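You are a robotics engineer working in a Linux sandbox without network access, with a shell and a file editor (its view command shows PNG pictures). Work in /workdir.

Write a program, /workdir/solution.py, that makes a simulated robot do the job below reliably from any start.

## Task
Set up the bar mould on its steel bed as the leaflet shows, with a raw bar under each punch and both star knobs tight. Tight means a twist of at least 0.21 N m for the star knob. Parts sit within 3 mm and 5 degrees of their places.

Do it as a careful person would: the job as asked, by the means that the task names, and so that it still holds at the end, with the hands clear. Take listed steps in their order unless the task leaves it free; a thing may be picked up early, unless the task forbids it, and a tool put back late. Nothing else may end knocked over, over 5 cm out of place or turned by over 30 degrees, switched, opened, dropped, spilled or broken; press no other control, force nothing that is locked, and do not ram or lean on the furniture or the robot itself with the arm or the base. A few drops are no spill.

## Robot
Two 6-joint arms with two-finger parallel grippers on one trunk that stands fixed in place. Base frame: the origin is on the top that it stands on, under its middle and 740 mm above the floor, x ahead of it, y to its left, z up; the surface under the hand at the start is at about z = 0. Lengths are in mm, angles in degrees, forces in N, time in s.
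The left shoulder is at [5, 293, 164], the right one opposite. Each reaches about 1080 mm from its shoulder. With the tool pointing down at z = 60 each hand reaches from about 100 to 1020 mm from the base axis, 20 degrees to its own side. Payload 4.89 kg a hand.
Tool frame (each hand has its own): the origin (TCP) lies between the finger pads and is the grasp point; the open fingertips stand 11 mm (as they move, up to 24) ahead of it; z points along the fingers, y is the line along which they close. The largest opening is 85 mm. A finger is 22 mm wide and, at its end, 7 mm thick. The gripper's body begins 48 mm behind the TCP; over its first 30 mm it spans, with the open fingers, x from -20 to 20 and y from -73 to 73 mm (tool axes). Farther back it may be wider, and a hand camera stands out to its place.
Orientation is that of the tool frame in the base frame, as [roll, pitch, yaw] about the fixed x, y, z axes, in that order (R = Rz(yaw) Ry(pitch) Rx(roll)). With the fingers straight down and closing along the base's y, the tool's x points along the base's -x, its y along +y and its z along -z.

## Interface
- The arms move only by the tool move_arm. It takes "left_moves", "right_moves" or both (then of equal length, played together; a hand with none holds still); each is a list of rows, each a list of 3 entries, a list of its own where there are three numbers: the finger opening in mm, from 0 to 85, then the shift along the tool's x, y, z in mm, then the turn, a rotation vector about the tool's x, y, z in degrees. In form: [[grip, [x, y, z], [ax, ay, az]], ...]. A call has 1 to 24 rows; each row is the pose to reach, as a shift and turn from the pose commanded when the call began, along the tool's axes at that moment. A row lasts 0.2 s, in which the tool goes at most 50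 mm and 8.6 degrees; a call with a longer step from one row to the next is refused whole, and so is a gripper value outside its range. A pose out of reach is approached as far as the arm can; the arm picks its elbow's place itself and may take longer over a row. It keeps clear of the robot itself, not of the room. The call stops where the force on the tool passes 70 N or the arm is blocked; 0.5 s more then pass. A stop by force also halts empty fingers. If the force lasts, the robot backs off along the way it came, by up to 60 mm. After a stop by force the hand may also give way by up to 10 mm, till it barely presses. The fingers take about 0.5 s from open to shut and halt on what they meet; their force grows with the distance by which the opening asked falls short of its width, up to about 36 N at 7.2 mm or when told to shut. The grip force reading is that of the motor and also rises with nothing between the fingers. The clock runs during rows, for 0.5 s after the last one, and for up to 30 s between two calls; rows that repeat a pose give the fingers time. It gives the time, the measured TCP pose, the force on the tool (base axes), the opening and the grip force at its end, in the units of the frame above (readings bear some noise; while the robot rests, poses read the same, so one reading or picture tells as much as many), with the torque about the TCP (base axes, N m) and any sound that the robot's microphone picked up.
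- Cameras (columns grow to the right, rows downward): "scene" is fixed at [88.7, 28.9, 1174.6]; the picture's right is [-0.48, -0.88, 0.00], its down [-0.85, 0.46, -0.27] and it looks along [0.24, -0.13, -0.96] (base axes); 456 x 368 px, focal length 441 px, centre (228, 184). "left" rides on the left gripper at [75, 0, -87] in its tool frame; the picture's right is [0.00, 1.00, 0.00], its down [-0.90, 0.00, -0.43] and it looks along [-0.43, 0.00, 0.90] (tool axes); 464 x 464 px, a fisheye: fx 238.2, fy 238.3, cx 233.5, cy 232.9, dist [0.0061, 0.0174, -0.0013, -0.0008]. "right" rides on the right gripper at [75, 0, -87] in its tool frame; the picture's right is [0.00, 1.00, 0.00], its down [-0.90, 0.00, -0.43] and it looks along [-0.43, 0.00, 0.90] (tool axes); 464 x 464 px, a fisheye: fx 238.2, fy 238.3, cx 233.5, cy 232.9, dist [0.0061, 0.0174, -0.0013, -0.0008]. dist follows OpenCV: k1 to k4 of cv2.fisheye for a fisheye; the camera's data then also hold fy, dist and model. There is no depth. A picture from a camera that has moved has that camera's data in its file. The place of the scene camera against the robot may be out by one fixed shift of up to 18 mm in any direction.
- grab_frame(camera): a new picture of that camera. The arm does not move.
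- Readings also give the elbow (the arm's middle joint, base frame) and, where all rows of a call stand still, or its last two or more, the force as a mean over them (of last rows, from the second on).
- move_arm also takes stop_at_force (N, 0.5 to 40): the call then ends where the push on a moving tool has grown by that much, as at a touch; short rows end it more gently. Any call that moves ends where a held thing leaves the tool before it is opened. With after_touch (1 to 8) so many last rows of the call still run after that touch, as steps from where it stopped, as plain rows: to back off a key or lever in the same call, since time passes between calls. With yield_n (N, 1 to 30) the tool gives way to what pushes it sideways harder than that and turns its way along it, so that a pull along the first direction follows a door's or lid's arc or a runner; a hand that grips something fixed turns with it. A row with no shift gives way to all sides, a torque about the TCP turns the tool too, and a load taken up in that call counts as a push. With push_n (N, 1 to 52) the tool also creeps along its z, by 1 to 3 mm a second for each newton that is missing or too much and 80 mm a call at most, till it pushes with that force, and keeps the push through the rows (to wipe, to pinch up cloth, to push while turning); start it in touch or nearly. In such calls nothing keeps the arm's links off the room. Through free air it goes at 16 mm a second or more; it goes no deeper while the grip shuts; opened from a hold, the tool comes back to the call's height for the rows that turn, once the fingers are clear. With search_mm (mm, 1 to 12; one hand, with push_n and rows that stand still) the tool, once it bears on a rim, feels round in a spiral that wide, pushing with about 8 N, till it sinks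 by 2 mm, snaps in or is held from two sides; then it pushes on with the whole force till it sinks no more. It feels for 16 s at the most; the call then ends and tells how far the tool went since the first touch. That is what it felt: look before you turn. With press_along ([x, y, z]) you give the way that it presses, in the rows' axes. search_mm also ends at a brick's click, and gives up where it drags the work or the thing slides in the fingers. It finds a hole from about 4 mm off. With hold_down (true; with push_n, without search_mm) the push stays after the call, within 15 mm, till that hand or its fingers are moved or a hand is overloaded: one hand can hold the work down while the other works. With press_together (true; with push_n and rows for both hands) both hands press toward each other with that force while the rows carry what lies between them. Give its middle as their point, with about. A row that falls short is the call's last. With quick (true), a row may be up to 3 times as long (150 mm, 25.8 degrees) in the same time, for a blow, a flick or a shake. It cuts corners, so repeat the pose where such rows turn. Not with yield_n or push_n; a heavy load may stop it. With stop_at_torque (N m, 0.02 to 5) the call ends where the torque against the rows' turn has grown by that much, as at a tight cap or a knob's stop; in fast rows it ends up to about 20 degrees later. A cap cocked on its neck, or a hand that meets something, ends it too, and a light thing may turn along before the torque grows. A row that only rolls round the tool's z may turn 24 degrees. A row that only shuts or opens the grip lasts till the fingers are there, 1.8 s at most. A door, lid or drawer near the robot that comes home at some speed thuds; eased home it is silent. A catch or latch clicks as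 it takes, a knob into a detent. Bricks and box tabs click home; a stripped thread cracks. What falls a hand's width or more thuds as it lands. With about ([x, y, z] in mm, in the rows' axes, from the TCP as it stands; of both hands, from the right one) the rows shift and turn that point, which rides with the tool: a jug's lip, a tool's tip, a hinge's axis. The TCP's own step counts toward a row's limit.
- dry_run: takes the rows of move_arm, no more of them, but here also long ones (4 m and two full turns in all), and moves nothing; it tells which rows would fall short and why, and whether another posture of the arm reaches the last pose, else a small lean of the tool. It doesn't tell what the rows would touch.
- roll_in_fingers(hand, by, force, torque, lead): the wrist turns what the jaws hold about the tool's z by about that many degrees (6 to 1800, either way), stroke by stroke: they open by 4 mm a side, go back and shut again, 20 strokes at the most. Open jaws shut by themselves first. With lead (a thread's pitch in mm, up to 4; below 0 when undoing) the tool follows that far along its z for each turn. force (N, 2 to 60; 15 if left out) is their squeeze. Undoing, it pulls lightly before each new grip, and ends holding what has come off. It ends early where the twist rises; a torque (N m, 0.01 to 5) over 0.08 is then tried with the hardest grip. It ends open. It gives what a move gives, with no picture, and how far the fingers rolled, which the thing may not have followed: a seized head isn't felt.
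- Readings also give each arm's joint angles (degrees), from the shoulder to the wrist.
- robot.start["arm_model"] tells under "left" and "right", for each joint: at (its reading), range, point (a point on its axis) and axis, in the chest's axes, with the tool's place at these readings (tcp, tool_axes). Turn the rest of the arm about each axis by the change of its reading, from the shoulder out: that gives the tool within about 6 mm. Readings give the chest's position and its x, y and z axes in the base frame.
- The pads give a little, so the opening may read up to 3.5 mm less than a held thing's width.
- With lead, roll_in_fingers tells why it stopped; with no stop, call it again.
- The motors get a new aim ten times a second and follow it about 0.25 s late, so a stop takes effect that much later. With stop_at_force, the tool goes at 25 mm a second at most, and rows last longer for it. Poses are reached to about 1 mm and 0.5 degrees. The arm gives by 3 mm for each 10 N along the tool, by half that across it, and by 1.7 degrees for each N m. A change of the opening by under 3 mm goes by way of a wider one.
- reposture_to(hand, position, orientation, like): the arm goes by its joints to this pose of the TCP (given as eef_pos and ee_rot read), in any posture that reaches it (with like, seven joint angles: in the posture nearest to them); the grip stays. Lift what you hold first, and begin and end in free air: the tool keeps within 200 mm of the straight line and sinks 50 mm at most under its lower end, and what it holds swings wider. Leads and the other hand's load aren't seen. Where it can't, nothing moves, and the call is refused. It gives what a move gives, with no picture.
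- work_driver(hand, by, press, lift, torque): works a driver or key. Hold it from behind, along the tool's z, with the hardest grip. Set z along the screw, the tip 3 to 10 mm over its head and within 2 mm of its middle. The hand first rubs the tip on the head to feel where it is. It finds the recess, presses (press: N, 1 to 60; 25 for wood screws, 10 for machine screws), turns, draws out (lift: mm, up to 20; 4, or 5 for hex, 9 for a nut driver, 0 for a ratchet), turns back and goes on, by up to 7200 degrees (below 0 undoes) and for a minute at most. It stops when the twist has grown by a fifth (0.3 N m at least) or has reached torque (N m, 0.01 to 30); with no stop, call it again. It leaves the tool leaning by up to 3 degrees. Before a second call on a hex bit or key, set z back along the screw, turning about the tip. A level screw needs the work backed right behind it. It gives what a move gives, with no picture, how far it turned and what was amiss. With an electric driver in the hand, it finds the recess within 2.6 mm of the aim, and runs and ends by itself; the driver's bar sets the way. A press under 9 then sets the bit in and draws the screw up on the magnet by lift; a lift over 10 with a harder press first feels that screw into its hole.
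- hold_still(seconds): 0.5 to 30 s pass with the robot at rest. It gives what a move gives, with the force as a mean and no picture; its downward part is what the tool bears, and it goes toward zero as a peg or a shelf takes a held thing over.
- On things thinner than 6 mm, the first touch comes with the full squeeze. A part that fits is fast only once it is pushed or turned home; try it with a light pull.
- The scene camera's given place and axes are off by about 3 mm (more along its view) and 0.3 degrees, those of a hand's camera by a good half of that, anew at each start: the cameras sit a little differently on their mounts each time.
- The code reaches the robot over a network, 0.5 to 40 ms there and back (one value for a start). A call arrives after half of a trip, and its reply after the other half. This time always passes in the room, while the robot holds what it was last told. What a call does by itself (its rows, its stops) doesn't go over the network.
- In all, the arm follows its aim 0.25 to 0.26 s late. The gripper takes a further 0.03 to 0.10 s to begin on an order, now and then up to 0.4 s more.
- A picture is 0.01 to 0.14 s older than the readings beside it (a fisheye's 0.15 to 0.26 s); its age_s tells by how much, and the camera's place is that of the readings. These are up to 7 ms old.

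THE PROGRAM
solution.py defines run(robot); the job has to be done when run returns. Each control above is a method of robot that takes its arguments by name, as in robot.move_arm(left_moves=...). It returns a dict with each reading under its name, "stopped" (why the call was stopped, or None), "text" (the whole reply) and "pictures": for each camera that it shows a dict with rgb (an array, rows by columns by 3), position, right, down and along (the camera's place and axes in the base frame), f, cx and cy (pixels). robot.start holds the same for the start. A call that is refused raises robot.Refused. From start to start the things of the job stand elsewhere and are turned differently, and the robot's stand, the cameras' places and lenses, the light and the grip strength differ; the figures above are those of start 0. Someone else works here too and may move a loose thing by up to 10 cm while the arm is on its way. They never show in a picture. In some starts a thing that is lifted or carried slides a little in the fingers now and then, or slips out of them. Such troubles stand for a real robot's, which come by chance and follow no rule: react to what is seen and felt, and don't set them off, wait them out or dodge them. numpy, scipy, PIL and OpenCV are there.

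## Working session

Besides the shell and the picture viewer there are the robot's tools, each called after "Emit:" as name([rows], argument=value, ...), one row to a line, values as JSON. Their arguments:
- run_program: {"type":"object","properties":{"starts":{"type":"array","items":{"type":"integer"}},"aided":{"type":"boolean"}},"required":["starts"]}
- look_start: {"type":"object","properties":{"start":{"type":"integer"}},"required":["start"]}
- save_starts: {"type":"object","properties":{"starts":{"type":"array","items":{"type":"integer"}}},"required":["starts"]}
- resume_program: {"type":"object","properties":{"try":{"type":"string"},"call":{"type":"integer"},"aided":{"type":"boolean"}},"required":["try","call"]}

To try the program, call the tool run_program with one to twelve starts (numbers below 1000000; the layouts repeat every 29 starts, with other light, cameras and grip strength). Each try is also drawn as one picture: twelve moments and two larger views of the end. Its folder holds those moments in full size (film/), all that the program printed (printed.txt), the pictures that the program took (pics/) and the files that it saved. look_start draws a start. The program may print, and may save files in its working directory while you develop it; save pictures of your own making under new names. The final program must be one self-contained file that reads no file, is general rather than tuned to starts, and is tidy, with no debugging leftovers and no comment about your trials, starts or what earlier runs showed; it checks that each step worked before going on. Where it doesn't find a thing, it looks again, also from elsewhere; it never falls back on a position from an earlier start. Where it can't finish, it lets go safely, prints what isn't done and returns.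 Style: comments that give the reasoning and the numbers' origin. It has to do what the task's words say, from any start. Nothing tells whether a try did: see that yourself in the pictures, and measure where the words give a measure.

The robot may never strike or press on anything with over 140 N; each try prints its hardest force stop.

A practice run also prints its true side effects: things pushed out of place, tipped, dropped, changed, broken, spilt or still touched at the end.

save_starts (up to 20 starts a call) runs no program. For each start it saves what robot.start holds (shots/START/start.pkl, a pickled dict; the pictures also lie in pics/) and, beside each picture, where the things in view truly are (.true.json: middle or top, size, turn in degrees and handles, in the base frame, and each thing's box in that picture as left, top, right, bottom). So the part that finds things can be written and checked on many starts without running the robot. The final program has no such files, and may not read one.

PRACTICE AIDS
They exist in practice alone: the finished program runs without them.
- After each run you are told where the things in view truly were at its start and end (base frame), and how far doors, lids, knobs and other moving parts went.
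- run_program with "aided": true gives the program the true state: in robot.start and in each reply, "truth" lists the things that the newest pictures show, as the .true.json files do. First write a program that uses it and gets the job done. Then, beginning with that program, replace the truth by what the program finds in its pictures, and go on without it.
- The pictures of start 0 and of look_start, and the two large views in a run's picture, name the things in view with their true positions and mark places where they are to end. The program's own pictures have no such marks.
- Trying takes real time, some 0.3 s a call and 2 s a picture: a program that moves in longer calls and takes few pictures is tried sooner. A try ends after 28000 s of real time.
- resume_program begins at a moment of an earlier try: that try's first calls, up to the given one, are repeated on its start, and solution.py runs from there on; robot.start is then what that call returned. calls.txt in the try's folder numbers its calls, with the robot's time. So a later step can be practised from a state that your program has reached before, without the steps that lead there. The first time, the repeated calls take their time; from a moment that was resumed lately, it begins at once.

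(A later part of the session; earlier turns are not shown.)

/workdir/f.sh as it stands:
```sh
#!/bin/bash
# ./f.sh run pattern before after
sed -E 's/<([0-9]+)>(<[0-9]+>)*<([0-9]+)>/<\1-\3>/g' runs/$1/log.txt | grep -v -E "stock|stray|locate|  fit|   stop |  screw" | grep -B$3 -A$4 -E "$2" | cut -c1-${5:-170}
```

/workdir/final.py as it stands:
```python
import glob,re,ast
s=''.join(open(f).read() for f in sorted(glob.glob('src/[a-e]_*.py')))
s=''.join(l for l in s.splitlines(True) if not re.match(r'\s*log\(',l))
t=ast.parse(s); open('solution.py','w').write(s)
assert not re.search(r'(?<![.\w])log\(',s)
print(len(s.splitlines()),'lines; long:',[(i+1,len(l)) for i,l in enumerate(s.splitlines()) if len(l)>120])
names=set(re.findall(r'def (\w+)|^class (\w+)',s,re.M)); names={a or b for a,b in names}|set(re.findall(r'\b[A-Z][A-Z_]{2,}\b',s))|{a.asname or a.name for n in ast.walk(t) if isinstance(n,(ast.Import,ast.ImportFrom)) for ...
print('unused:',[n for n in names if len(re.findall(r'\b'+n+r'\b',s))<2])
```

```bash
cd /workdir && ./f.sh 044_start19 "SEAT|grip|put down|SETB|HANDOVER|FOUND" 0 0 | grep -v '^--' | head -50; grep -c . runs/044_start19/log.txt; grep "stock brass\|stock side" runs/044_start19/log.txt
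```

```text
  FOUND 30 [434. 237.  23.] False
SEAT end block 493.10 255 28
SEAT brass divider 512.10 268 28
  grip left [30.   -0.   10.48] [456.13 269.19  48.48 180.     0.   273.73] 20 520.00
  put down [250.  205.   40.4 180.    0.  270. ] [ 0.5  0.2  0.1  0.2 -0.2  0.2] [0.   0.04 0.  ]
  grip left [-75.     0.    20.51] [438.58 162.58  44.51 180.     0.    93.5 ] 42 550.60
SETBACK the brass divider slipped out of the fingers
  FOUND 30 [429. 240.  23.] False
SEAT brass divider 614.60 347 50
  grip left [75.   -0.   20.51] [429.06 314.41  44.51 180.    -0.   269.78] 42 622.90
  HANDOVER
  grip right [15.   -0.   10.39] [338.72 -33.24 263.13 135.1    0.17 180.17] 16 647.50
SEAT side wall 682.20 398 52
  grip left [-30.     0.    10.48] [250.34 144.03  40.48 180.    -0.    90.  ] 20 692.60
SEAT side wall 718.70 424 54
  grip left [-30.     0.    10.48] [498.39 210.6   48.48 180.    -0.    93.61] 20 723.10
SEAT raw bar 748.30 448 56
107
stock brass divider [(422, 235, 38, 94, 0.41)]
stock side wall [(458, 237, 37, 94, 0.77), (496, 239, 37, 94, 0.77)]
stock brass divider [(422, 235, 38, 94, 0.41)]
stock side wall [(458, 237, 37, 94, 0.77), (496, 239, 37, 94, 0.77)]
stock brass divider [(428, 238, 24, 89, 0.46)]
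stock side wall [(252, 173, 29, 90, 0.66), (496, 239, 38, 94, 0.65)]
```

View /workdir/runs/044_start19/film.png

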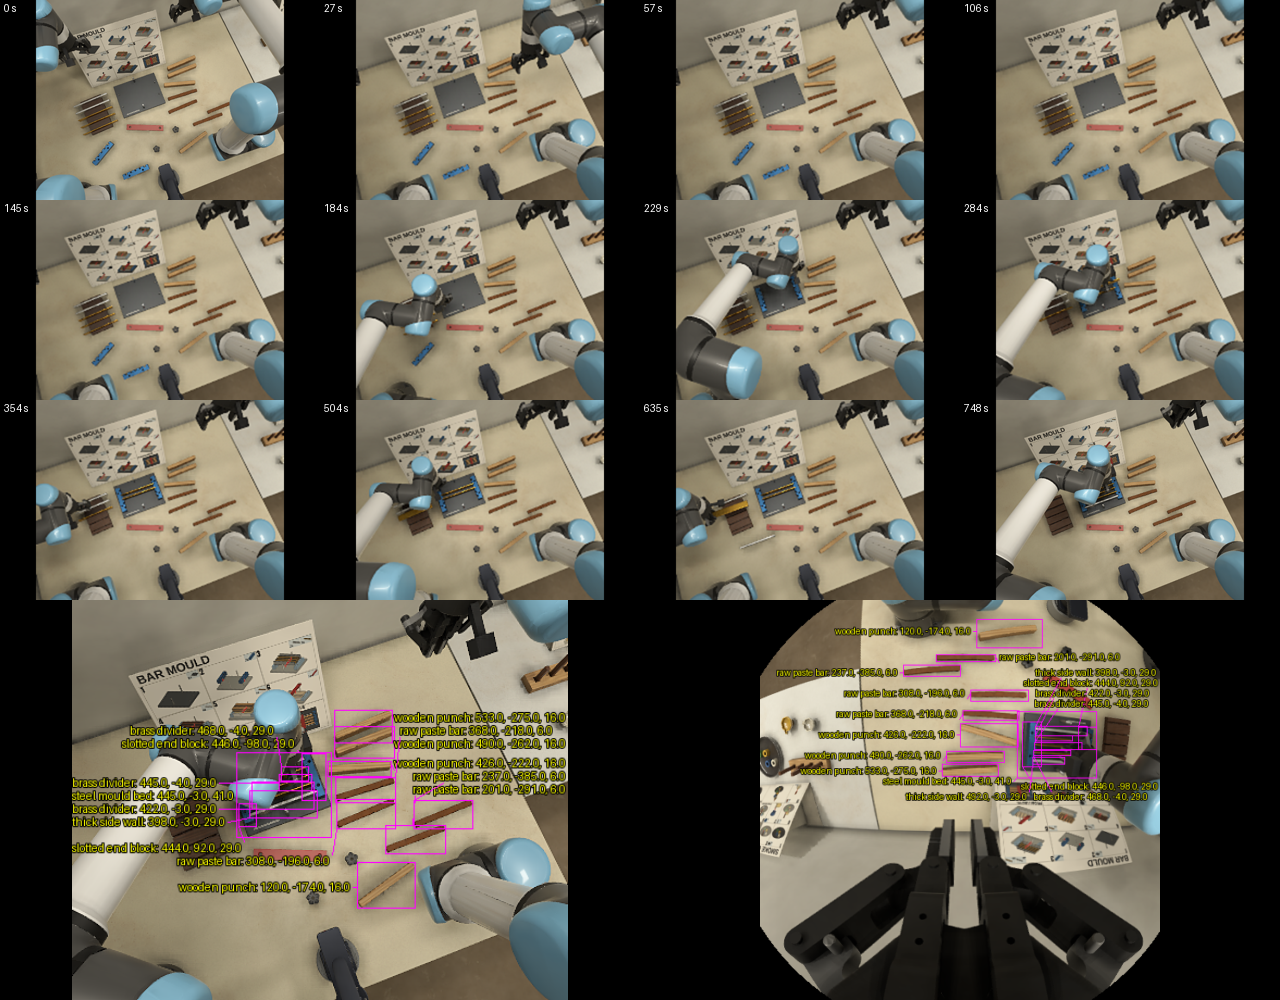

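```bash
cd /workdir && python3 final.py && cp solution.py final_045.py && rm -rf src_045 && cp -r src src_045 && python3 -m pyflakes solution.py 2>&1 | head; grep -n "time\.\|T0\|open(" solution.py
```

```text
1848 lines; long: []
unused: ['INTER_LINEAR', 'BORDER_CONSTANT', 'run', 'MORPH_CLOSE', '__matmul__', 'INTER_CUBIC']
python3.13: No module named pyflakes
```

Emit:
run_program(starts=[78,79,81,82,83,84,85,86,87,88,89,90])

```text
start 78: the program ran to its end; ended at 1478 s after 1043 calls; force stops 0; side effects: none; picture: runs/045_start78/film.png
truly, at the start (base frame, mm): steel mould bed middle [408.0, -88.0, 41.0], turned -92.0 degrees; slotted end block middle [210.0, 159.0, 15.0], turned 51.0 degrees; slotted end block middle [337.0, 360.0, 15.0], turned -91.0 degrees; brass divider middle [318.0, 138.0, 23.0], turned -90.0 degrees; brass divider middle [356.0, 137.0, 23.0], turned -90.0 degrees; brass divider middle [394.0, 137.0, 23.0], turned -90.0 degrees; thick side wall middle [432.0, 137.0, 23.0], turned -90.0 degrees; thick side wall middle [470.0, 136.0, 23.0], turned -90.0 degrees; raw paste bar middle [48.0, -129.0, 6.0], turned 45.0 degrees; wooden punch middle [396.0, -319.0, 16.0], turned -98.0 degrees; raw paste bar middle [224.0, -204.0, 6.0], turned 116.0 degrees; wooden punch middle [448.0, -338.0, 16.0], turned -89.0 degrees; raw paste bar middle [288.0, -463.0, 6.0], turned 26.0 degrees; wooden punch middle [502.0, -333.0, 16.0], turned -90.0 degrees; raw paste bar middle [342.0, -319.0, 6.0], turned -94.0 degrees; wooden punch middle [539.0, -305.0, 16.0], turned -90.0 degrees
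truly, at the end (base frame, mm): steel mould bed middle [408.0, -89.0, 41.0], turned -92.0 degrees; slotted end block middle [411.0, 7.0, 29.0], turned 88.0 degrees; slotted end block middle [405.0, -184.0, 29.0], turned -92.0 degrees; brass divider middle [407.0, -88.0, 29.0], turned -92.0 degrees; brass divider middle [430.0, -89.0, 29.0], turned -92.0 degrees; brass divider middle [385.0, -88.0, 29.0], turned -92.0 degrees; thick side wall middle [360.0, -87.0, 29.0], turned -92.0 degrees; thick side wall middle [455.0, -91.0, 29.0], turned -92.0 degrees; wooden punch middle [396.0, -89.0, 42.0], turned -92.0 degrees; wooden punch middle [419.0, -89.0, 42.0], turned -92.0 degrees; raw paste bar middle [373.0, -88.0, 20.0], turned 88.0 degrees; wooden punch middle [441.0, -89.0, 42.0], turned -92.0 degrees; wooden punch middle [373.0, -87.0, 42.0], turned -92.0 degrees; red clamp bar middle [407.0, -89.0, 65.0], turned 88.0 degrees; star knob middle [333.0, -86.0, 82.0], turned -125.0 degrees; star knob middle [482.0, -91.0, 83.0], turned -157.0 degrees
Setback: the end block slipped out of the fingers
Setback: the brass divider slipped out of the fingers
Setback: the side wall slipped out of the fingers
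Setback: the side wall slipped out of the fingers
Setback: the punch slipped out of the fingers
The mould is set up; its knobs withstand 0.44 and 0.33 N m.

start 79: the program ran to its end; ended at 1172 s after 890 calls; force stops 0; side effects: none; picture: runs/045_start79/film.png
truly, at the start (base frame, mm): steel mould bed middle [407.0, 71.0, 41.0], turned 86.0 degrees; slotted end block middle [168.0, 122.0, 15.0], turned 146.0 degrees; slotted end block middle [272.0, 302.0, 15.0], turned 0.0 degrees; brass divider middle [351.0, 339.0, 23.0], turned -93.0 degrees; brass divider middle [389.0, 337.0, 23.0], turned -93.0 degrees; brass divider middle [427.0, 336.0, 23.0], turned -93.0 degrees; thick side wall middle [311.0, 383.0, 15.0], turned -91.0 degrees; thick side wall middle [597.0, 397.0, 15.0], turned 118.0 degrees; raw paste bar middle [188.0, -222.0, 6.0], turned -84.0 degrees; wooden punch middle [391.0, -198.0, 16.0], turned -87.0 degrees; raw paste bar middle [245.0, -255.0, 6.0], turned -84.0 degrees; wooden punch middle [453.0, -313.0, 16.0], turned -89.0 degrees; raw paste bar middle [114.0, -104.0, 6.0], turned -88.0 degrees; wooden punch middle [497.0, -179.0, 16.0], turned -92.0 degrees; raw paste bar middle [348.0, -243.0, 6.0], turned 89.0 degrees; wooden punch middle [627.0, -284.0, 16.0], turned -97.0 degrees
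truly, at the end (base frame, mm): steel mould bed middle [407.0, 71.0, 41.0], turned 86.0 degrees; slotted end block middle [413.0, 166.0, 29.0], turned 86.0 degrees; slotted end block middle [400.0, -24.0, 29.0], turned -94.0 degrees; brass divider middle [407.0, 71.0, 29.0], turned -94.0 degrees; brass divider middle [429.0, 69.0, 29.0], turned -94.0 degrees; brass divider middle [384.0, 73.0, 29.0], turned -94.0 degrees; thick side wall middle [454.0, 67.0, 29.0], turned -94.0 degrees; thick side wall middle [359.0, 74.0, 29.0], turned 86.0 degrees; raw paste bar middle [373.0, 75.0, 20.0], turned -95.0 degrees; wooden punch middle [372.0, 75.0, 42.0], turned -94.0 degrees; raw paste bar middle [396.0, 71.0, 20.0], turned -94.0 degrees; wooden punch middle [396.0, 73.0, 42.0], turned -94.0 degrees; wooden punch middle [441.0, 69.0, 42.0], turned -94.0 degrees; raw paste bar middle [441.0, 68.0, 20.0], turned 86.0 degrees; wooden punch middle [418.0, 71.0, 42.0], turned -94.0 degrees; red clamp bar middle [407.0, 72.0, 64.0], turned -94.0 degrees
Setback: the punch slipped out of the fingers
The mould is set up; its knobs withstand 0.47 and 0.48 N m.

start 81: the program ran to its end; ended at 1261 s after 906 calls; force stops 0; side effects: none; picture: runs/045_start81/film.png
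truly, at the start (base frame, mm): steel mould bed middle [375.0, 56.0, 41.0], turned 1.0 degrees; slotted end block middle [99.0, 142.0, 15.0], turned 85.0 degrees; slotted end block middle [249.0, 332.0, 15.0], turned 157.0 degrees; brass divider middle [374.0, 298.0, 23.0], turned -86.0 degrees; brass divider middle [412.0, 301.0, 23.0], turned -86.0 degrees; brass divider middle [450.0, 303.0, 23.0], turned -86.0 degrees; thick side wall middle [488.0, 306.0, 23.0], turned -86.0 degrees; thick side wall middle [526.0, 309.0, 23.0], turned -86.0 degrees; raw paste bar middle [240.0, -173.0, 6.0], turned 105.0 degrees; wooden punch middle [430.0, -101.0, 16.0], turned 179.0 degrees; raw paste bar middle [280.0, -441.0, 6.0], turned -79.0 degrees; wooden punch middle [426.0, -294.0, 16.0], turned 78.0 degrees; raw paste bar middle [299.0, -255.0, 6.0], turned -90.0 degrees; wooden punch middle [495.0, -250.0, 16.0], turned -83.0 degrees; raw paste bar middle [342.0, -271.0, 6.0], turned 84.0 degrees; wooden punch middle [539.0, -255.0, 16.0], turned -90.0 degrees
truly, at the end (base frame, mm): steel mould bed middle [375.0, 56.0, 41.0], turned 1.0 degrees; slotted end block middle [470.0, 58.0, 29.0], turned 1.0 degrees; slotted end block middle [279.0, 55.0, 29.0], turned -179.0 degrees; brass divider middle [375.0, 56.0, 29.0], turned 1.0 degrees; brass divider middle [374.0, 34.0, 29.0], turned 1.0 degrees; brass divider middle [374.0, 79.0, 29.0], turned 1.0 degrees; thick side wall middle [375.0, 9.0, 29.0], turned 1.0 degrees; thick side wall middle [374.0, 104.0, 29.0], turned 1.0 degrees; wooden punch middle [374.0, 45.0, 42.0], turned -179.0 degrees; wooden punch middle [374.0, 67.0, 42.0], turned 1.0 degrees; wooden punch middle [374.0, 23.0, 42.0], turned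 -179.0 degrees; wooden punch middle [373.0, 90.0, 42.0], turned 1.0 degrees; red clamp bar middle [374.0, 56.0, 64.0], turned 1.0 degrees; star knob middle [373.0, 131.0, 82.0], turned -175.0 degrees; star knob middle [376.0, -19.0, 82.0], turned 4.0 degrees
Setback: the fingers missed the end block
Setback: the punch slipped out of the fingers
The mould is set up; its knobs withstand 0.46 and 0.54 N m.

start 82: the program ran to its end; ended at 1599 s after 1144 calls; force stops 0; side effects: none; picture: runs/045_start82/film.png
truly, at the start (base frame, mm): steel mould bed middle [396.0, 3.0, 41.0], turned -89.0 degrees; slotted end block middle [230.0, 201.0, 15.0], turned -158.0 degrees; slotted end block middle [114.0, 281.0, 15.0], turned 112.0 degrees; brass divider middle [349.0, 260.0, 23.0], turned -90.0 degrees; brass divider middle [387.0, 260.0, 23.0], turned -90.0 degrees; brass divider middle [425.0, 260.0, 23.0], turned -90.0 degrees; thick side wall middle [595.0, 327.0, 15.0], turned 110.0 degrees; thick side wall middle [533.0, 33.0, 15.0], turned -87.0 degrees; raw paste bar middle [132.0, -23.0, 6.0], turned 124.0 degrees; wooden punch middle [398.0, -293.0, 16.0], turned -93.0 degrees; raw paste bar middle [228.0, -188.0, 6.0], turned -61.0 degrees; wooden punch middle [447.0, -228.0, 16.0], turned -91.0 degrees; raw paste bar middle [309.0, -286.0, 6.0], turned -93.0 degrees; wooden punch middle [488.0, -266.0, 16.0], turned -91.0 degrees; raw paste bar middle [346.0, -255.0, 6.0], turned -90.0 degrees; wooden punch middle [527.0, -243.0, 16.0], turned -88.0 degrees
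truly, at the end (base frame, mm): steel mould bed middle [395.0, 3.0, 41.0], turned -89.0 degrees; slotted end block middle [395.0, 98.0, 29.0], turned 91.0 degrees; slotted end block middle [397.0, -92.0, 29.0], turned -89.0 degrees; brass divider middle [373.0, 3.0, 29.0], turned -89.0 degrees; brass divider middle [418.0, 4.0, 29.0], turned -89.0 degrees; brass divider middle [396.0, 4.0, 29.0], turned -89.0 degrees; thick side wall middle [443.0, 4.0, 29.0], turned 91.0 degrees; thick side wall middle [349.0, 2.0, 29.0], turned -89.0 degrees; wooden punch middle [407.0, 4.0, 42.0], turned -89.0 degrees; wooden punch middle [385.0, 3.0, 42.0], turned -89.0 degrees; wooden punch middle [430.0, 4.0, 42.0], turned -90.0 degrees; wooden punch middle [362.0, 2.0, 42.0], turned -90.0 degrees; red clamp bar middle [396.0, 3.0, 65.0], turned -89.0 degrees; star knob middle [470.0, 4.0, 88.0], turned -98.0 degrees; star knob middle [320.0, 2.0, 83.0], turned -134.0 degrees
Setback: the star knob slipped out of the fingers
Setback: the left arm was held up (short of its goal)
Setback: no star knob was found within reach
Setback: no star knob was found within reach
Setback: no star knob was found within reach
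Setback: no star knob was found within reach
Setback: no star knob was found within reach
Setback: no star knob was found within reach
Not done: fitting star knob
Not done: tightening the star knobs.

start 83: the program ran to its end; ended at 1157 s after 869 calls; force stops 0; side effects: none; picture: runs/045_start83/film.png
truly, at the start (base frame, mm): steel mould bed middle [368.0, 81.0, 41.0], turned -89.0 degrees; slotted end block middle [233.0, 246.0, 15.0], turned -180.0 degrees; slotted end block middle [180.0, 301.0, 15.0], turned -172.0 degrees; brass divider middle [353.0, 309.0, 23.0], turned -88.0 degrees; brass divider middle [391.0, 310.0, 23.0], turned -88.0 degrees; brass divider middle [429.0, 311.0, 23.0], turned -88.0 degrees; thick side wall middle [467.0, 313.0, 23.0], turned -88.0 degrees; thick side wall middle [620.0, 368.0, 15.0], turned 91.0 degrees; raw paste bar middle [123.0, -88.0, 6.0], turned 119.0 degrees; wooden punch middle [394.0, -186.0, 16.0], turned -90.0 degrees; raw paste bar middle [227.0, -143.0, 6.0], turned -67.0 degrees; wooden punch middle [454.0, -181.0, 16.0], turned -88.0 degrees; raw paste bar middle [189.0, -318.0, 6.0], turned -44.0 degrees; wooden punch middle [507.0, -227.0, 16.0], turned -85.0 degrees; raw paste bar middle [355.0, -138.0, 6.0], turned -91.0 degrees; wooden punch middle [608.0, -315.0, 16.0], turned -107.0 degrees
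truly, at the end (base frame, mm): steel mould bed middle [368.0, 81.0, 41.0], turned -89.0 degrees; slotted end block middle [367.0, 176.0, 29.0], turned 91.0 degrees; slotted end block middle [369.0, -15.0, 29.0], turned -90.0 degrees; brass divider middle [368.0, 81.0, 29.0], turned -89.0 degrees; brass divider middle [391.0, 81.0, 29.0], turned -89.0 degrees; brass divider middle [345.0, 80.0, 29.0], turned -89.0 degrees; thick side wall middle [321.0, 81.0, 29.0], turned -89.0 degrees; thick side wall middle [415.0, 82.0, 29.0], turned 91.0 degrees; wooden punch middle [380.0, 82.0, 42.0], turned -89.0 degrees; wooden punch middle [357.0, 81.0, 42.0], turned -89.0 degrees; wooden punch middle [402.0, 81.0, 42.0], turned -89.0 degrees; wooden punch middle [334.0, 81.0, 42.0], turned -89.0 degrees; red clamp bar middle [367.0, 81.0, 64.0], turned -89.0 degrees; star knob middle [293.0, 80.0, 82.0], turned 144.0 degrees; star knob middle [443.0, 81.0, 82.0], turned -66.0 degrees
Setback: the end block slipped out of the fingers
The mould is set up; its knobs withstand 0.38 and 0.47 N m.

start 84: the program ran to its end; ended at 1025 s after 767 calls; force stops 0; side effects: none; picture: runs/045_start84/film.png
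truly, at the start (base frame, mm): steel mould bed middle [438.0, 78.0, 41.0], turned -95.0 degrees; slotted end block middle [225.0, 388.0, 15.0], turned 10.0 degrees; slotted end block middle [87.0, 139.0, 15.0], turned 134.0 degrees; brass divider middle [333.0, 364.0, 23.0], turned -104.0 degrees; brass divider middle [370.0, 355.0, 23.0], turned -104.0 degrees; brass divider middle [407.0, 346.0, 23.0], turned -104.0 degrees; thick side wall middle [444.0, 338.0, 23.0], turned -104.0 degrees; thick side wall middle [481.0, 329.0, 23.0], turned -104.0 degrees; raw paste bar middle [206.0, -333.0, 6.0], turned 15.0 degrees; wooden punch middle [397.0, -205.0, 16.0], turned -87.0 degrees; raw paste bar middle [182.0, -91.0, 6.0], turned 82.0 degrees; wooden punch middle [449.0, -228.0, 16.0], turned -91.0 degrees; raw paste bar middle [311.0, -209.0, 6.0], turned -89.0 degrees; wooden punch middle [498.0, -192.0, 16.0], turned -89.0 degrees; raw paste bar middle [349.0, -190.0, 6.0], turned -88.0 degrees; wooden punch middle [539.0, -205.0, 16.0], turned -90.0 degrees
truly, at the end (base frame, mm): steel mould bed middle [437.0, 78.0, 41.0], turned -95.0 degrees; slotted end block middle [429.0, -17.0, 29.0], turned -95.0 degrees; slotted end block middle [446.0, 173.0, 29.0], turned 85.0 degrees; brass divider middle [415.0, 80.0, 29.0], turned -95.0 degrees; brass divider middle [460.0, 76.0, 29.0], turned -95.0 degrees; brass divider middle [438.0, 78.0, 29.0], turned -95.0 degrees; thick side wall middle [390.0, 82.0, 29.0], turned -95.0 degrees; thick side wall middle [485.0, 74.0, 29.0], turned -95.0 degrees; wooden punch middle [426.0, 79.0, 42.0], turned -95.0 degrees; wooden punch middle [449.0, 76.0, 42.0], turned -95.0 degrees; wooden punch middle [471.0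, 75.0, 42.0], turned -95.0 degrees; wooden punch middle [404.0, 81.0, 42.0], turned -95.0 degrees; red clamp bar middle [437.0, 78.0, 65.0], turned 84.0 degrees; star knob middle [363.0, 84.0, 82.0], turned -109.0 degrees; star knob middle [512.0, 71.0, 82.0], turned -138.0 degrees
The mould is set up; its knobs withstand 0.42 and 0.50 N m.

start 85: the program ran to its end; ended at 1190 s after 891 calls; force stops 0; side effects: none; picture: runs/045_start85/film.png
truly, at the start (base frame, mm): steel mould bed middle [433.0, -52.0, 41.0], turned -106.0 degrees; slotted end block middle [99.0, 108.0, 15.0], turned 11.0 degrees; slotted end block middle [209.0, -78.0, 15.0], turned -20.0 degrees; brass divider middle [362.0, 207.0, 23.0], turned -76.0 degrees; brass divider middle [399.0, 216.0, 23.0], turned -76.0 degrees; brass divider middle [436.0, 225.0, 23.0], turned -76.0 degrees; thick side wall middle [473.0, 234.0, 23.0], turned -76.0 degrees; thick side wall middle [510.0, 244.0, 23.0], turned -76.0 degrees; raw paste bar middle [246.0, -342.0, 6.0], turned -100.0 degrees; wooden punch middle [379.0, -353.0, 16.0], turned 88.0 degrees; raw paste bar middle [135.0, -227.0, 6.0], turned 99.0 degrees; wooden punch middle [431.0, -395.0, 16.0], turned -100.0 degrees; raw paste bar middle [299.0, -305.0, 6.0], turned -90.0 degrees; wooden punch middle [494.0, -289.0, 16.0], turned -87.0 degrees; raw paste bar middle [338.0, -284.0, 6.0], turned -85.0 degrees; wooden punch middle [614.0, -391.0, 16.0], turned -136.0 degrees
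truly, at the end (base frame, mm): steel mould bed middle [433.0, -52.0, 41.0], turned -106.0 degrees; slotted end block middle [407.0, -144.0, 29.0], turned -106.0 degrees; slotted end block middle [459.0, 39.0, 29.0], turned 74.0 degrees; brass divider middle [455.0, -59.0, 29.0], turned -106.0 degrees; brass divider middle [433.0, -52.0, 29.0], turned -106.0 degrees; brass divider middle [411.0, -46.0, 29.0], turned -106.0 degrees; thick side wall middle [479.0, -65.0, 29.0], turned -106.0 degrees; thick side wall middle [387.0, -40.0, 29.0], turned -106.0 degrees; wooden punch middle [422.0, -50.0, 42.0], turned 74.0 degrees; wooden punch middle [443.0, -56.0, 42.0], turned -106.0 degrees; wooden punch middle [466.0, -63.0, 42.0], turned -106.0 degrees; wooden punch middle [399.0, -44.0, 42.0], turned -106.0 degrees; red clamp bar middle [432.0, -53.0, 64.0], turned 74.0 degrees; star knob middle [505.0, -73.0, 83.0], turned 12.0 degrees; star knob middle [360.0, -32.0, 82.0], turned -102.0 degrees
The mould is set up; its knobs withstand 0.42 and 0.48 N m.

start 86: the program ran to its end; ended at 1420 s after 962 calls; force stops 0; side effects: none; picture: runs/045_start86/film.png
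truly, at the start (base frame, mm): steel mould bed middle [408.0, -68.0, 41.0], turned -87.0 degrees; slotted end block middle [146.0, 39.0, 15.0], turned -37.0 degrees; slotted end block middle [149.0, 198.0, 15.0], turned 42.0 degrees; brass divider middle [357.0, 222.0, 23.0], turned -101.0 degrees; brass divider middle [394.0, 215.0, 23.0], turned -101.0 degrees; brass divider middle [432.0, 207.0, 23.0], turned -101.0 degrees; thick side wall middle [291.0, 203.0, 15.0], turned 96.0 degrees; thick side wall middle [506.0, 192.0, 23.0], turned -101.0 degrees; raw paste bar middle [166.0, -260.0, 6.0], turned 114.0 degrees; wooden punch middle [539.0, -127.0, 16.0], turned -93.0 degrees; raw paste bar middle [234.0, -346.0, 6.0], turned -93.0 degrees; wooden punch middle [602.0, -388.0, 16.0], turned 121.0 degrees; raw paste bar middle [285.0, -315.0, 6.0], turned -87.0 degrees; wooden punch middle [521.0, -339.0, 16.0], turned -88.0 degrees; raw paste bar middle [394.0, -360.0, 6.0], turned -90.0 degrees; wooden punch middle [446.0, -355.0, 16.0], turned -94.0 degrees
truly, at the end (base frame, mm): steel mould bed middle [408.0, -68.0, 41.0], turned -87.0 degrees; slotted end block middle [404.0, 27.0, 29.0], turned 93.0 degrees; slotted end block middle [414.0, -163.0, 29.0], turned -87.0 degrees; brass divider middle [431.0, -68.0, 29.0], turned -87.0 degrees; brass divider middle [409.0, -67.0, 29.0], turned -87.0 degrees; brass divider middle [386.0, -69.0, 29.0], turned -87.0 degrees; thick side wall middle [456.0, -66.0, 29.0], turned 93.0 degrees; thick side wall middle [361.0, -72.0, 29.0], turned -87.0 degrees; wooden punch middle [539.0, -127.0, 16.0], turned -93.0 degrees; raw paste bar middle [374.0, -71.0, 20.0], turned -87.0 degrees; wooden punch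 middle [397.0, -69.0, 42.0], turned 93.0 degrees; wooden punch middle [443.0, -67.0, 42.0], turned -87.0 degrees; wooden punch middle [420.0, -68.0, 42.0], turned -87.0 degrees; red clamp bar middle [271.0, -100.0, 7.0], turned -1.0 degrees; star knob middle [240.0, 152.0, 11.0], turned -119.0 degrees; star knob middle [104.0, -97.0, 11.0], turned 62.0 degrees
Setback: no punch was found within reach
Setback: no punch was found within reach
Setback: no punch was found within reach
Setback: no punch was found within reach
Setback: no punch was found within reach
Setback: no punch was found within reach
Setback: no punch was found within reach
Setback: no punch was found within reach
Not done: fitting punch, clamp bar, star knob, star knob
Not done: tightening the star knobs.

start 87: the program ran to its end; ended at 1254 s after 924 calls; force stops 0; side effects: none; picture: runs/045_start87/film.png
truly, at the start (base frame, mm): steel mould bed middle [419.0, -41.0, 41.0], turned -88.0 degrees; slotted end block middle [113.0, 47.0, 15.0], turned 30.0 degrees; slotted end block middle [225.0, 243.0, 15.0], turned -15.0 degrees; brass divider middle [384.0, 241.0, 23.0], turned -94.0 degrees; brass divider middle [422.0, 238.0, 23.0], turned -94.0 degrees; brass divider middle [460.0, 236.0, 23.0], turned -94.0 degrees; thick side wall middle [498.0, 233.0, 23.0], turned -94.0 degrees; thick side wall middle [536.0, 231.0, 23.0], turned -94.0 degrees; raw paste bar middle [142.0, -272.0, 6.0], turned -31.0 degrees; wooden punch middle [402.0, -298.0, 16.0], turned -89.0 degrees; raw paste bar middle [253.0, -312.0, 6.0], turned 88.0 degrees; wooden punch middle [436.0, -284.0, 16.0], turned -90.0 degrees; raw paste bar middle [310.0, -279.0, 6.0], turned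 87.0 degrees; wooden punch middle [505.0, -259.0, 16.0], turned -97.0 degrees; raw paste bar middle [357.0, -258.0, 6.0], turned 91.0 degrees; wooden punch middle [674.0, -352.0, 16.0], turned 42.0 degrees
truly, at the end (base frame, mm): steel mould bed middle [419.0, -41.0, 41.0], turned -88.0 degrees; slotted end block middle [423.0, -136.0, 29.0], turned -88.0 degrees; slotted end block middle [415.0, 54.0, 29.0], turned 92.0 degrees; brass divider middle [419.0, -41.0, 29.0], turned -88.0 degrees; brass divider middle [442.0, -39.0, 29.0], turned -88.0 degrees; brass divider middle [397.0, -42.0, 29.0], turned -88.0 degrees; thick side wall middle [371.0, -42.0, 29.0], turned -88.0 degrees; thick side wall middle [466.0, -38.0, 29.0], turned -88.0 degrees; wooden punch middle [385.0, -42.0, 42.0], turned -88.0 degrees; wooden punch middle [453.0, -39.0, 42.0], turned -88.0 degrees; wooden punch middle [430.0, -40.0, 42.0], turned -88.0 degrees; wooden punch middle [408.0, -41.0, 42.0], turned 92.0 degrees; red clamp bar middle [419.0, -41.0, 64.0], turned 92.0 degrees; star knob middle [344.0, -44.0, 82.0], turned 0.0 degrees; star knob middle [494.0, -38.0, 82.0], turned 61.0 degrees
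Setback: the fingers met something beside the end block
The mould is set up; its knobs withstand 0.34 and 0.43 N m.

start 88: the program ran to its end; ended at 1148 s after 856 calls; force stops 0; side effects: none; picture: runs/045_start88/film.png
truly, at the start (base frame, mm): steel mould bed middle [448.0, -49.0, 41.0], turned -88.0 degrees; slotted end block middle [299.0, -77.0, 15.0], turned -15.0 degrees; slotted end block middle [227.0, 257.0, 15.0], turned -100.0 degrees; brass divider middle [355.0, 217.0, 23.0], turned -86.0 degrees; brass divider middle [393.0, 220.0, 23.0], turned -86.0 degrees; brass divider middle [431.0, 222.0, 23.0], turned -86.0 degrees; thick side wall middle [469.0, 225.0, 23.0], turned -86.0 degrees; thick side wall middle [506.0, 228.0, 23.0], turned -86.0 degrees; raw paste bar middle [201.0, -297.0, 6.0], turned 93.0 degrees; wooden punch middle [388.0, -272.0, 16.0], turned 108.0 degrees; raw paste bar middle [252.0, -314.0, 6.0], turned -98.0 degrees; wooden punch middle [482.0, -302.0, 16.0], turned -80.0 degrees; raw paste bar middle [321.0, -316.0, 6.0], turned -90.0 degrees; wooden punch middle [643.0, -377.0, 16.0], turned -85.0 degrees; raw paste bar middle [64.0, -189.0, 6.0], turned -98.0 degrees; wooden punch middle [538.0, -301.0, 16.0], turned -86.0 degrees
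truly, at the end (base frame, mm): steel mould bed middle [447.0, -50.0, 41.0], turned -87.0 degrees; slotted end block middle [452.0, -145.0, 29.0], turned -87.0 degrees; slotted end block middle [443.0, 46.0, 29.0], turned 93.0 degrees; brass divider middle [447.0, -49.0, 29.0], turned -87.0 degrees; brass divider middle [425.0, -51.0, 29.0], turned -87.0 degrees; thick side wall middle [401.0, -52.0, 29.0], turned -87.0 degrees; thick side wall middle [495.0, -46.0, 29.0], turned -87.0 degrees; raw paste bar middle [414.0, -52.0, 20.0], turned 93.0 degrees; wooden punch middle [414.0, -51.0, 42.0], turned 92.0 degrees; wooden punch middle [436.0, -50.0, 42.0], turned -87.0 degrees; wooden punch middle [459.0, -49.0, 42.0], turned -88.0 degrees; wooden punch middle [481.0, -47.0, 42.0], turned -88.0 degrees; red clamp bar middle [448.0, -50.0, 64.0], turned 92.0 degrees; star knob middle [522.0, -46.0, 82.0], turned -140.0 degrees; star knob middle [372.0, -53.0, 82.0], turned -6.0 degrees
Setback: the punch is not where it was seen
The mould is set up; its knobs withstand 0.49 and 0.48 N m.

start 89: the program ran to its end; ended at 1099 s after 807 calls; force stops 0; side effects: none; picture: runs/045_start89/film.png
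truly, at the start (base frame, mm): steel mould bed middle [391.0, 28.0, 41.0], turned -90.0 degrees; slotted end block middle [42.0, 277.0, 15.0], turned 1.0 degrees; slotted end block middle [172.0, 244.0, 15.0], turned -171.0 degrees; brass divider middle [287.0, 318.0, 23.0], turned -100.0 degrees; brass divider middle [325.0, 311.0, 23.0], turned -100.0 degrees; brass divider middle [362.0, 304.0, 23.0], turned -100.0 degrees; thick side wall middle [400.0, 298.0, 23.0], turned -100.0 degrees; thick side wall middle [522.0, 350.0, 15.0], turned 89.0 degrees; raw paste bar middle [140.0, -100.0, 6.0], turned -82.0 degrees; wooden punch middle [351.0, -250.0, 16.0], turned -95.0 degrees; raw paste bar middle [199.0, -232.0, 6.0], turned -96.0 degrees; wooden punch middle [401.0, -268.0, 16.0], turned -88.0 degrees; raw paste bar middle [252.0, -287.0, 6.0], turned -87.0 degrees; wooden punch middle [452.0, -266.0, 16.0], turned -92.0 degrees; raw paste bar middle [307.0, -218.0, 6.0], turned -90.0 degrees; wooden punch middle [600.0, -328.0, 16.0], turned -11.0 degrees
truly, at the end (base frame, mm): steel mould bed middle [391.0, 28.0, 41.0], turned -90.0 degrees; slotted end block middle [390.0, -67.0, 29.0], turned -91.0 degrees; slotted end block middle [392.0, 123.0, 29.0], turned 90.0 degrees; brass divider middle [414.0, 28.0, 29.0], turned -90.0 degrees; brass divider middle [369.0, 28.0, 29.0], turned -90.0 degrees; brass divider middle [391.0, 28.0, 29.0], turned -90.0 degrees; thick side wall middle [343.0, 29.0, 29.0], turned -90.0 degrees; thick side wall middle [438.0, 29.0, 29.0], turned 90.0 degrees; wooden punch middle [426.0, 29.0, 42.0], turned -90.0 degrees; wooden punch middle [380.0, 29.0, 42.0], turned -90.0 degrees; wooden punch middle [402.0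, 29.0, 42.0], turned -91.0 degrees; wooden punch middle [357.0, 29.0, 42.0], turned 90.0 degrees; red clamp bar middle [392.0, 28.0, 64.0], turned -91.0 degrees; star knob middle [466.0, 28.0, 82.0], turned -111.0 degrees; star knob middle [316.0, 28.0, 83.0], turned 62.0 degrees
Setback: the star knob needs another grip
The mould is set up; its knobs withstand 0.38 and 0.42 N m.

start 90: the program ran to its end; ended at 1679 s after 1155 calls; force stops 0; side effects: none; picture: runs/045_start90/film.png
truly, at the start (base frame, mm): steel mould bed middle [384.0, -61.0, 41.0], turned -91.0 degrees; slotted end block middle [116.0, 124.0, 15.0], turned 163.0 degrees; slotted end block middle [302.0, 139.0, 15.0], turned 175.0 degrees; brass divider middle [365.0, 264.0, 23.0], turned -96.0 degrees; brass divider middle [402.0, 260.0, 23.0], turned -96.0 degrees; brass divider middle [440.0, 256.0, 23.0], turned -96.0 degrees; thick side wall middle [478.0, 252.0, 23.0], turned -96.0 degrees; thick side wall middle [516.0, 248.0, 23.0], turned -96.0 degrees; raw paste bar middle [208.0, -314.0, 6.0], turned -85.0 degrees; wooden punch middle [302.0, -426.0, 16.0], turned -91.0 degrees; raw paste bar middle [78.0, -279.0, 6.0], turned -76.0 degrees; wooden punch middle [422.0, -343.0, 16.0], turned -113.0 degrees; raw paste bar middle [162.0, -327.0, 6.0], turned 95.0 degrees; wooden punch middle [504.0, -312.0, 16.0], turned -89.0 degrees; raw paste bar middle [259.0, -262.0, 6.0], turned -89.0 degrees; wooden punch middle [588.0, -320.0, 16.0], turned -61.0 degrees
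truly, at the end (base frame, mm): steel mould bed middle [383.0, -61.0, 41.0], turned -91.0 degrees; slotted end block middle [381.0, -156.0, 29.0], turned -92.0 degrees; slotted end block middle [386.0, 34.0, 29.0], turned 88.0 degrees; brass divider middle [406.0, -62.0, 29.0], turned -91.0 degrees; brass divider middle [383.0, -61.0, 29.0], turned -91.0 degrees; brass divider middle [361.0, -60.0, 29.0], turned -91.0 degrees; thick side wall middle [431.0, -62.0, 29.0], turned -91.0 degrees; thick side wall middle [336.0, -59.0, 29.0], turned -91.0 degrees; wooden punch middle [395.0, -61.0, 42.0], turned -91.0 degrees; wooden punch middle [417.0, -62.0, 42.0], turned -91.0 degrees; wooden punch middle [372.0, -61.0, 42.0], turned -91.0 degrees; wooden punch middle [349.0, -61.0, 42.0], turned -91.0 degrees; red clamp bar middle [383.0, -62.0, 65.0], turned -91.0 degrees; star knob middle [308.0, -59.0, 83.0], turned -83.0 degrees; star knob middle [226.0, 184.0, 11.0], turned -13.0 degrees
Setback: the star knob slipped out of the fingers
Setback: the fingers missed the star knob
Setback: no star knob was found within reach
Setback: the fingers missed the star knob
Setback: no star knob was found within reach
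Setback: no star knob was found within reach
Setback: no star knob was found within reach
Setback: no star knob was found within reach
Not done: fitting star knob
Not done: tightening the star knobs.
```

```bash
cd /workdir && cat seq.py vt.py | head -60; for s in 82 86 90; do ls runs/045_start$s/pics/*.png | wc -l; done; ls runs | grep -E "start(28|57|24|53|3|32|61)$"
```

```text
import sys,glob,cv2,numpy as np,re,json
r=sys.argv[1]
fs=sorted(glob.glob(f'runs/{r}/pics/*.png'),key=lambda f:int(re.findall(r'(\d+)_\w+\.png',f)[0]))
if len(sys.argv)==2:
    print(' '.join(f"{i}{f.split('_')[-1][0]}:{int(json.load(open(f[:-3]+'json'))['position'][2])}" for i,f in enumerate(fs)))
else:
    ims=[]
    for i in eval(sys.argv[2]):
        im=cv2.resize(cv2.imread(fs[i])[20:380,50:414],None,fx=1,fy=1); cv2.putText(im,str(i),(5,20),0,0.7,(0,255,255),2); ims.append(im)
    while len(ims)%4: ims.append(0*ims[0])
    cv2.imwrite('v/seq.png',np.vstack([np.hstack(ims[i:i+4]) for i in range(0,len(ims),4)]))
import cv2, numpy as np, pickle, json, glob, os
def load(path):
    if path.endswith('.pkl'):
        return list(pickle.load(open(path,'rb'))['pictures'].values())[0]
    c=json.load(open(path[:-4]+'.json')); c={k:(np.array(v) if isinstance(v,list) else v) for k,v in c.items()}
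    c['rgb']=cv2.imread(path)[:,:,::-1].copy(); return c
def proj(c,P):
    d=np.asarray(P,float)-c['position']
    x,y,z=d@c['right'],d@c['down'],d@c['along']
    if 'dist' not in c: return np.stack([c['cx']+c['f']*x/z,c['cy']+c['f']*y/z],-1)
    r=np.hypot(x,y)+1e-9; t=np.arctan2(r,z); k=c['dist']
    s=t*(1+k[0]*t**2+k[1]*t**4+k[2]*t**6+k[3]*t**8)/r
    return np.stack([c['cx']+c['f']*x*s,c['cy']+c['fy']*y*s],-1)
def ortho(c,ctr,yaw,z,w,h,res=0.25,grid=10):
    a=np.radians(yaw);u=np.array([np.cos(a),np.sin(a),0]);v=np.array([-np.sin(a),np.cos(a),0])
    X,Y=np.meshgrid(np.arange(-w/2,w/2,res),-np.arange(-h/2,h/2,res))
    P=np.array([ctr[0],ctr[1],z])+X[...,None]*u+Y[...,None]*v
    q=proj(c,P).astype(np.float32)
    im=cv2.remap(c['rgb'],q[...,0],q[...,1],cv2.INTER_CUBIC)[:,:,::-1].copy()
    if grid:
        for g in np.arange(-(w//2//grid)*grid,w/2,grid):
            x=int(round((g+w/2)/res)); cv2.line(im,(x,0),(x,8),(0,255,0)); cv2.putText(im,str(int(g)),(x-8,20),0,.35,(0,160,0))
            for g2 in np.arange(-(h//2//grid)*grid,h/2,grid):
                y=int(round((h/2-g2)/res)); cv2.circle(im,(x,y),1,(0,255,0),-1)
        for g2 in np.arange(-(h//2//grid)*grid,h/2,grid):
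            y=int(round((h/2-g2)/res)); cv2.putText(im,str(int(g2)),(0,y+4),0,.35,(0,160,0))
    return im
def mont(ims,n,out='v/m.png',s=1):
    ims=[cv2.resize(i,None,fx=s,fy=s,interpolation=cv2.INTER_CUBIC if s>1 else cv2.INTER_AREA) for i in ims]
    H=max(i.shape[0] for i in ims);W=max(i.shape[1] for i in ims)
    ims=[np.pad(i,((0,H-i.shape[0]),(0,W-i.shape[1]),(0,0))) for i in ims]
    while len(ims)%n: ims.append(ims[0]*0)
    cv2.imwrite(out,np.vstack([np.hstack(ims[r:r+n]) for r in range(0,len(ims),n)]))
def ray(c,u,v):
    x=(u-c['cx'])/c['f']; y=(v-c['cy'])/c.get('fy',c['f'])
    if 'dist' in c:
        r=np.hypot(x,y); t=r; k=c['dist']
        for _ in range(20): t=r/(1+k[0]*t**2+k[1]*t**4+k[2]*t**6+k[3]*t**8)
        x,y=x/r*np.tan(t),y/r*np.tan(t)
    d=c['along']+x*c['right']+y*c['down']; return d/np.linalg.norm(d)
def tri(obs):
    A=np.zeros((3,3));b=np.zeros(3)
    for c,u,v in obs:
        d=ray(c,u,v);M=np.eye(3)-np.outer(d,d);A+=M;b+=M@c['position']
    p=np.linalg.solve(A,b); return np.round(p,1),[np.round(proj(c,p)-(u,v),1) for c,u,v in obs]
261
231
246
007_start24
028_start3
030_start24
030_start28
032_start3
036_start53
041_start3
```

View /workdir/runs/045_start86/film.png

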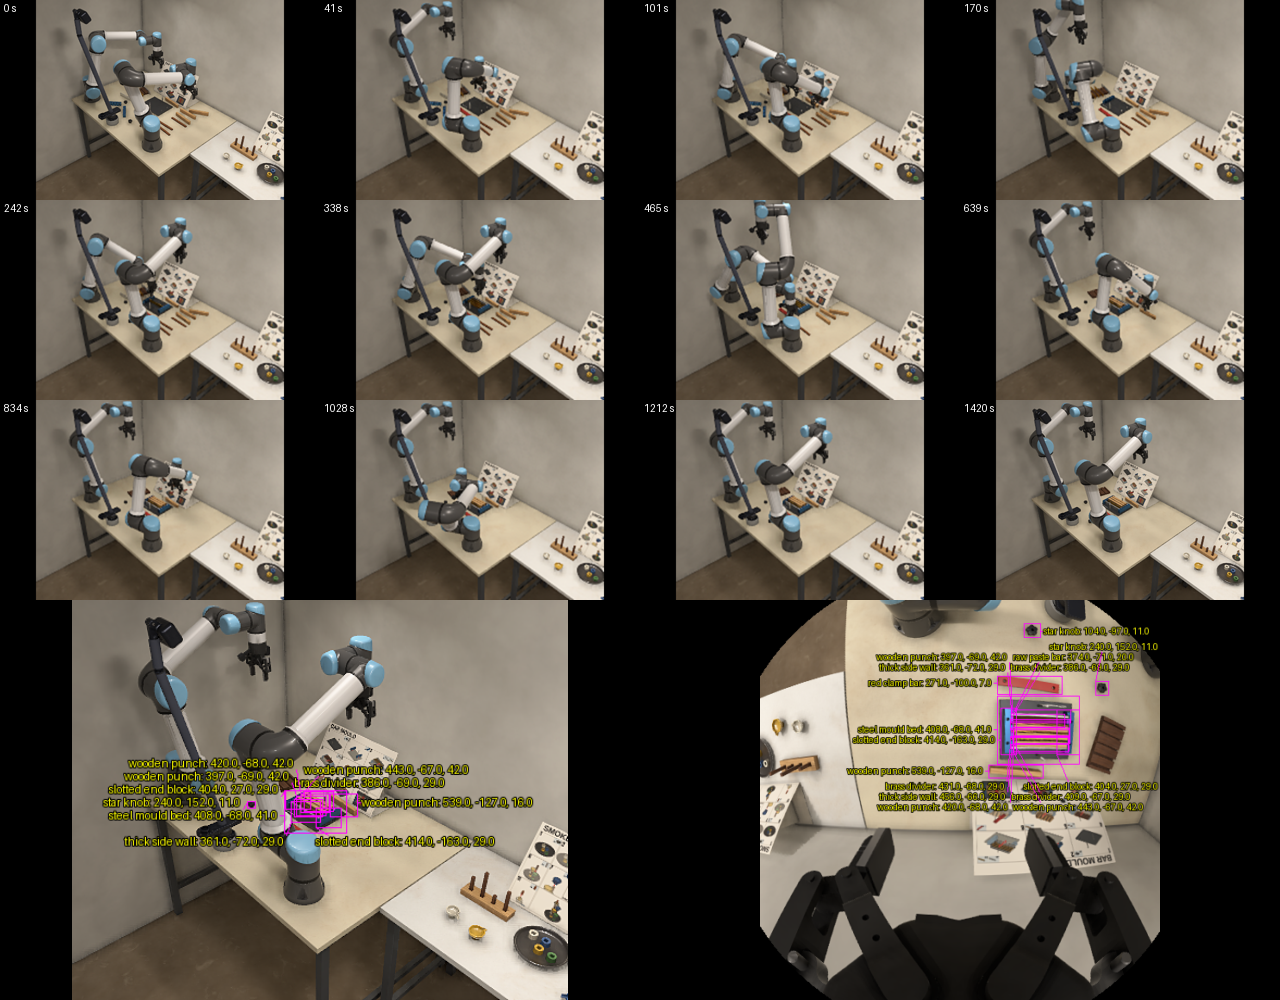

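Emit:
save_starts(starts=[82,86,90,87,88,89,81,78])

```text
shots/82: start.pkl, pics/000_scene.true.json, pics/000_right.true.json, pics/000_left.true.json
shots/86: start.pkl, pics/000_scene.true.json, pics/000_right.true.json, pics/000_left.true.json
shots/90: start.pkl, pics/000_scene.true.json, pics/000_right.true.json, pics/000_left.true.json
shots/87: start.pkl, pics/000_scene.true.json, pics/000_right.true.json, pics/000_left.true.json
shots/88: start.pkl, pics/000_scene.true.json, pics/000_right.true.json, pics/000_left.true.json
shots/89: start.pkl, pics/000_scene.true.json, pics/000_right.true.json, pics/000_left.true.json
shots/81: start.pkl, pics/000_scene.true.json, pics/000_right.true.json, pics/000_left.true.json
shots/78: start.pkl, pics/000_scene.true.json, pics/000_right.true.json, pics/000_left.true.json
```

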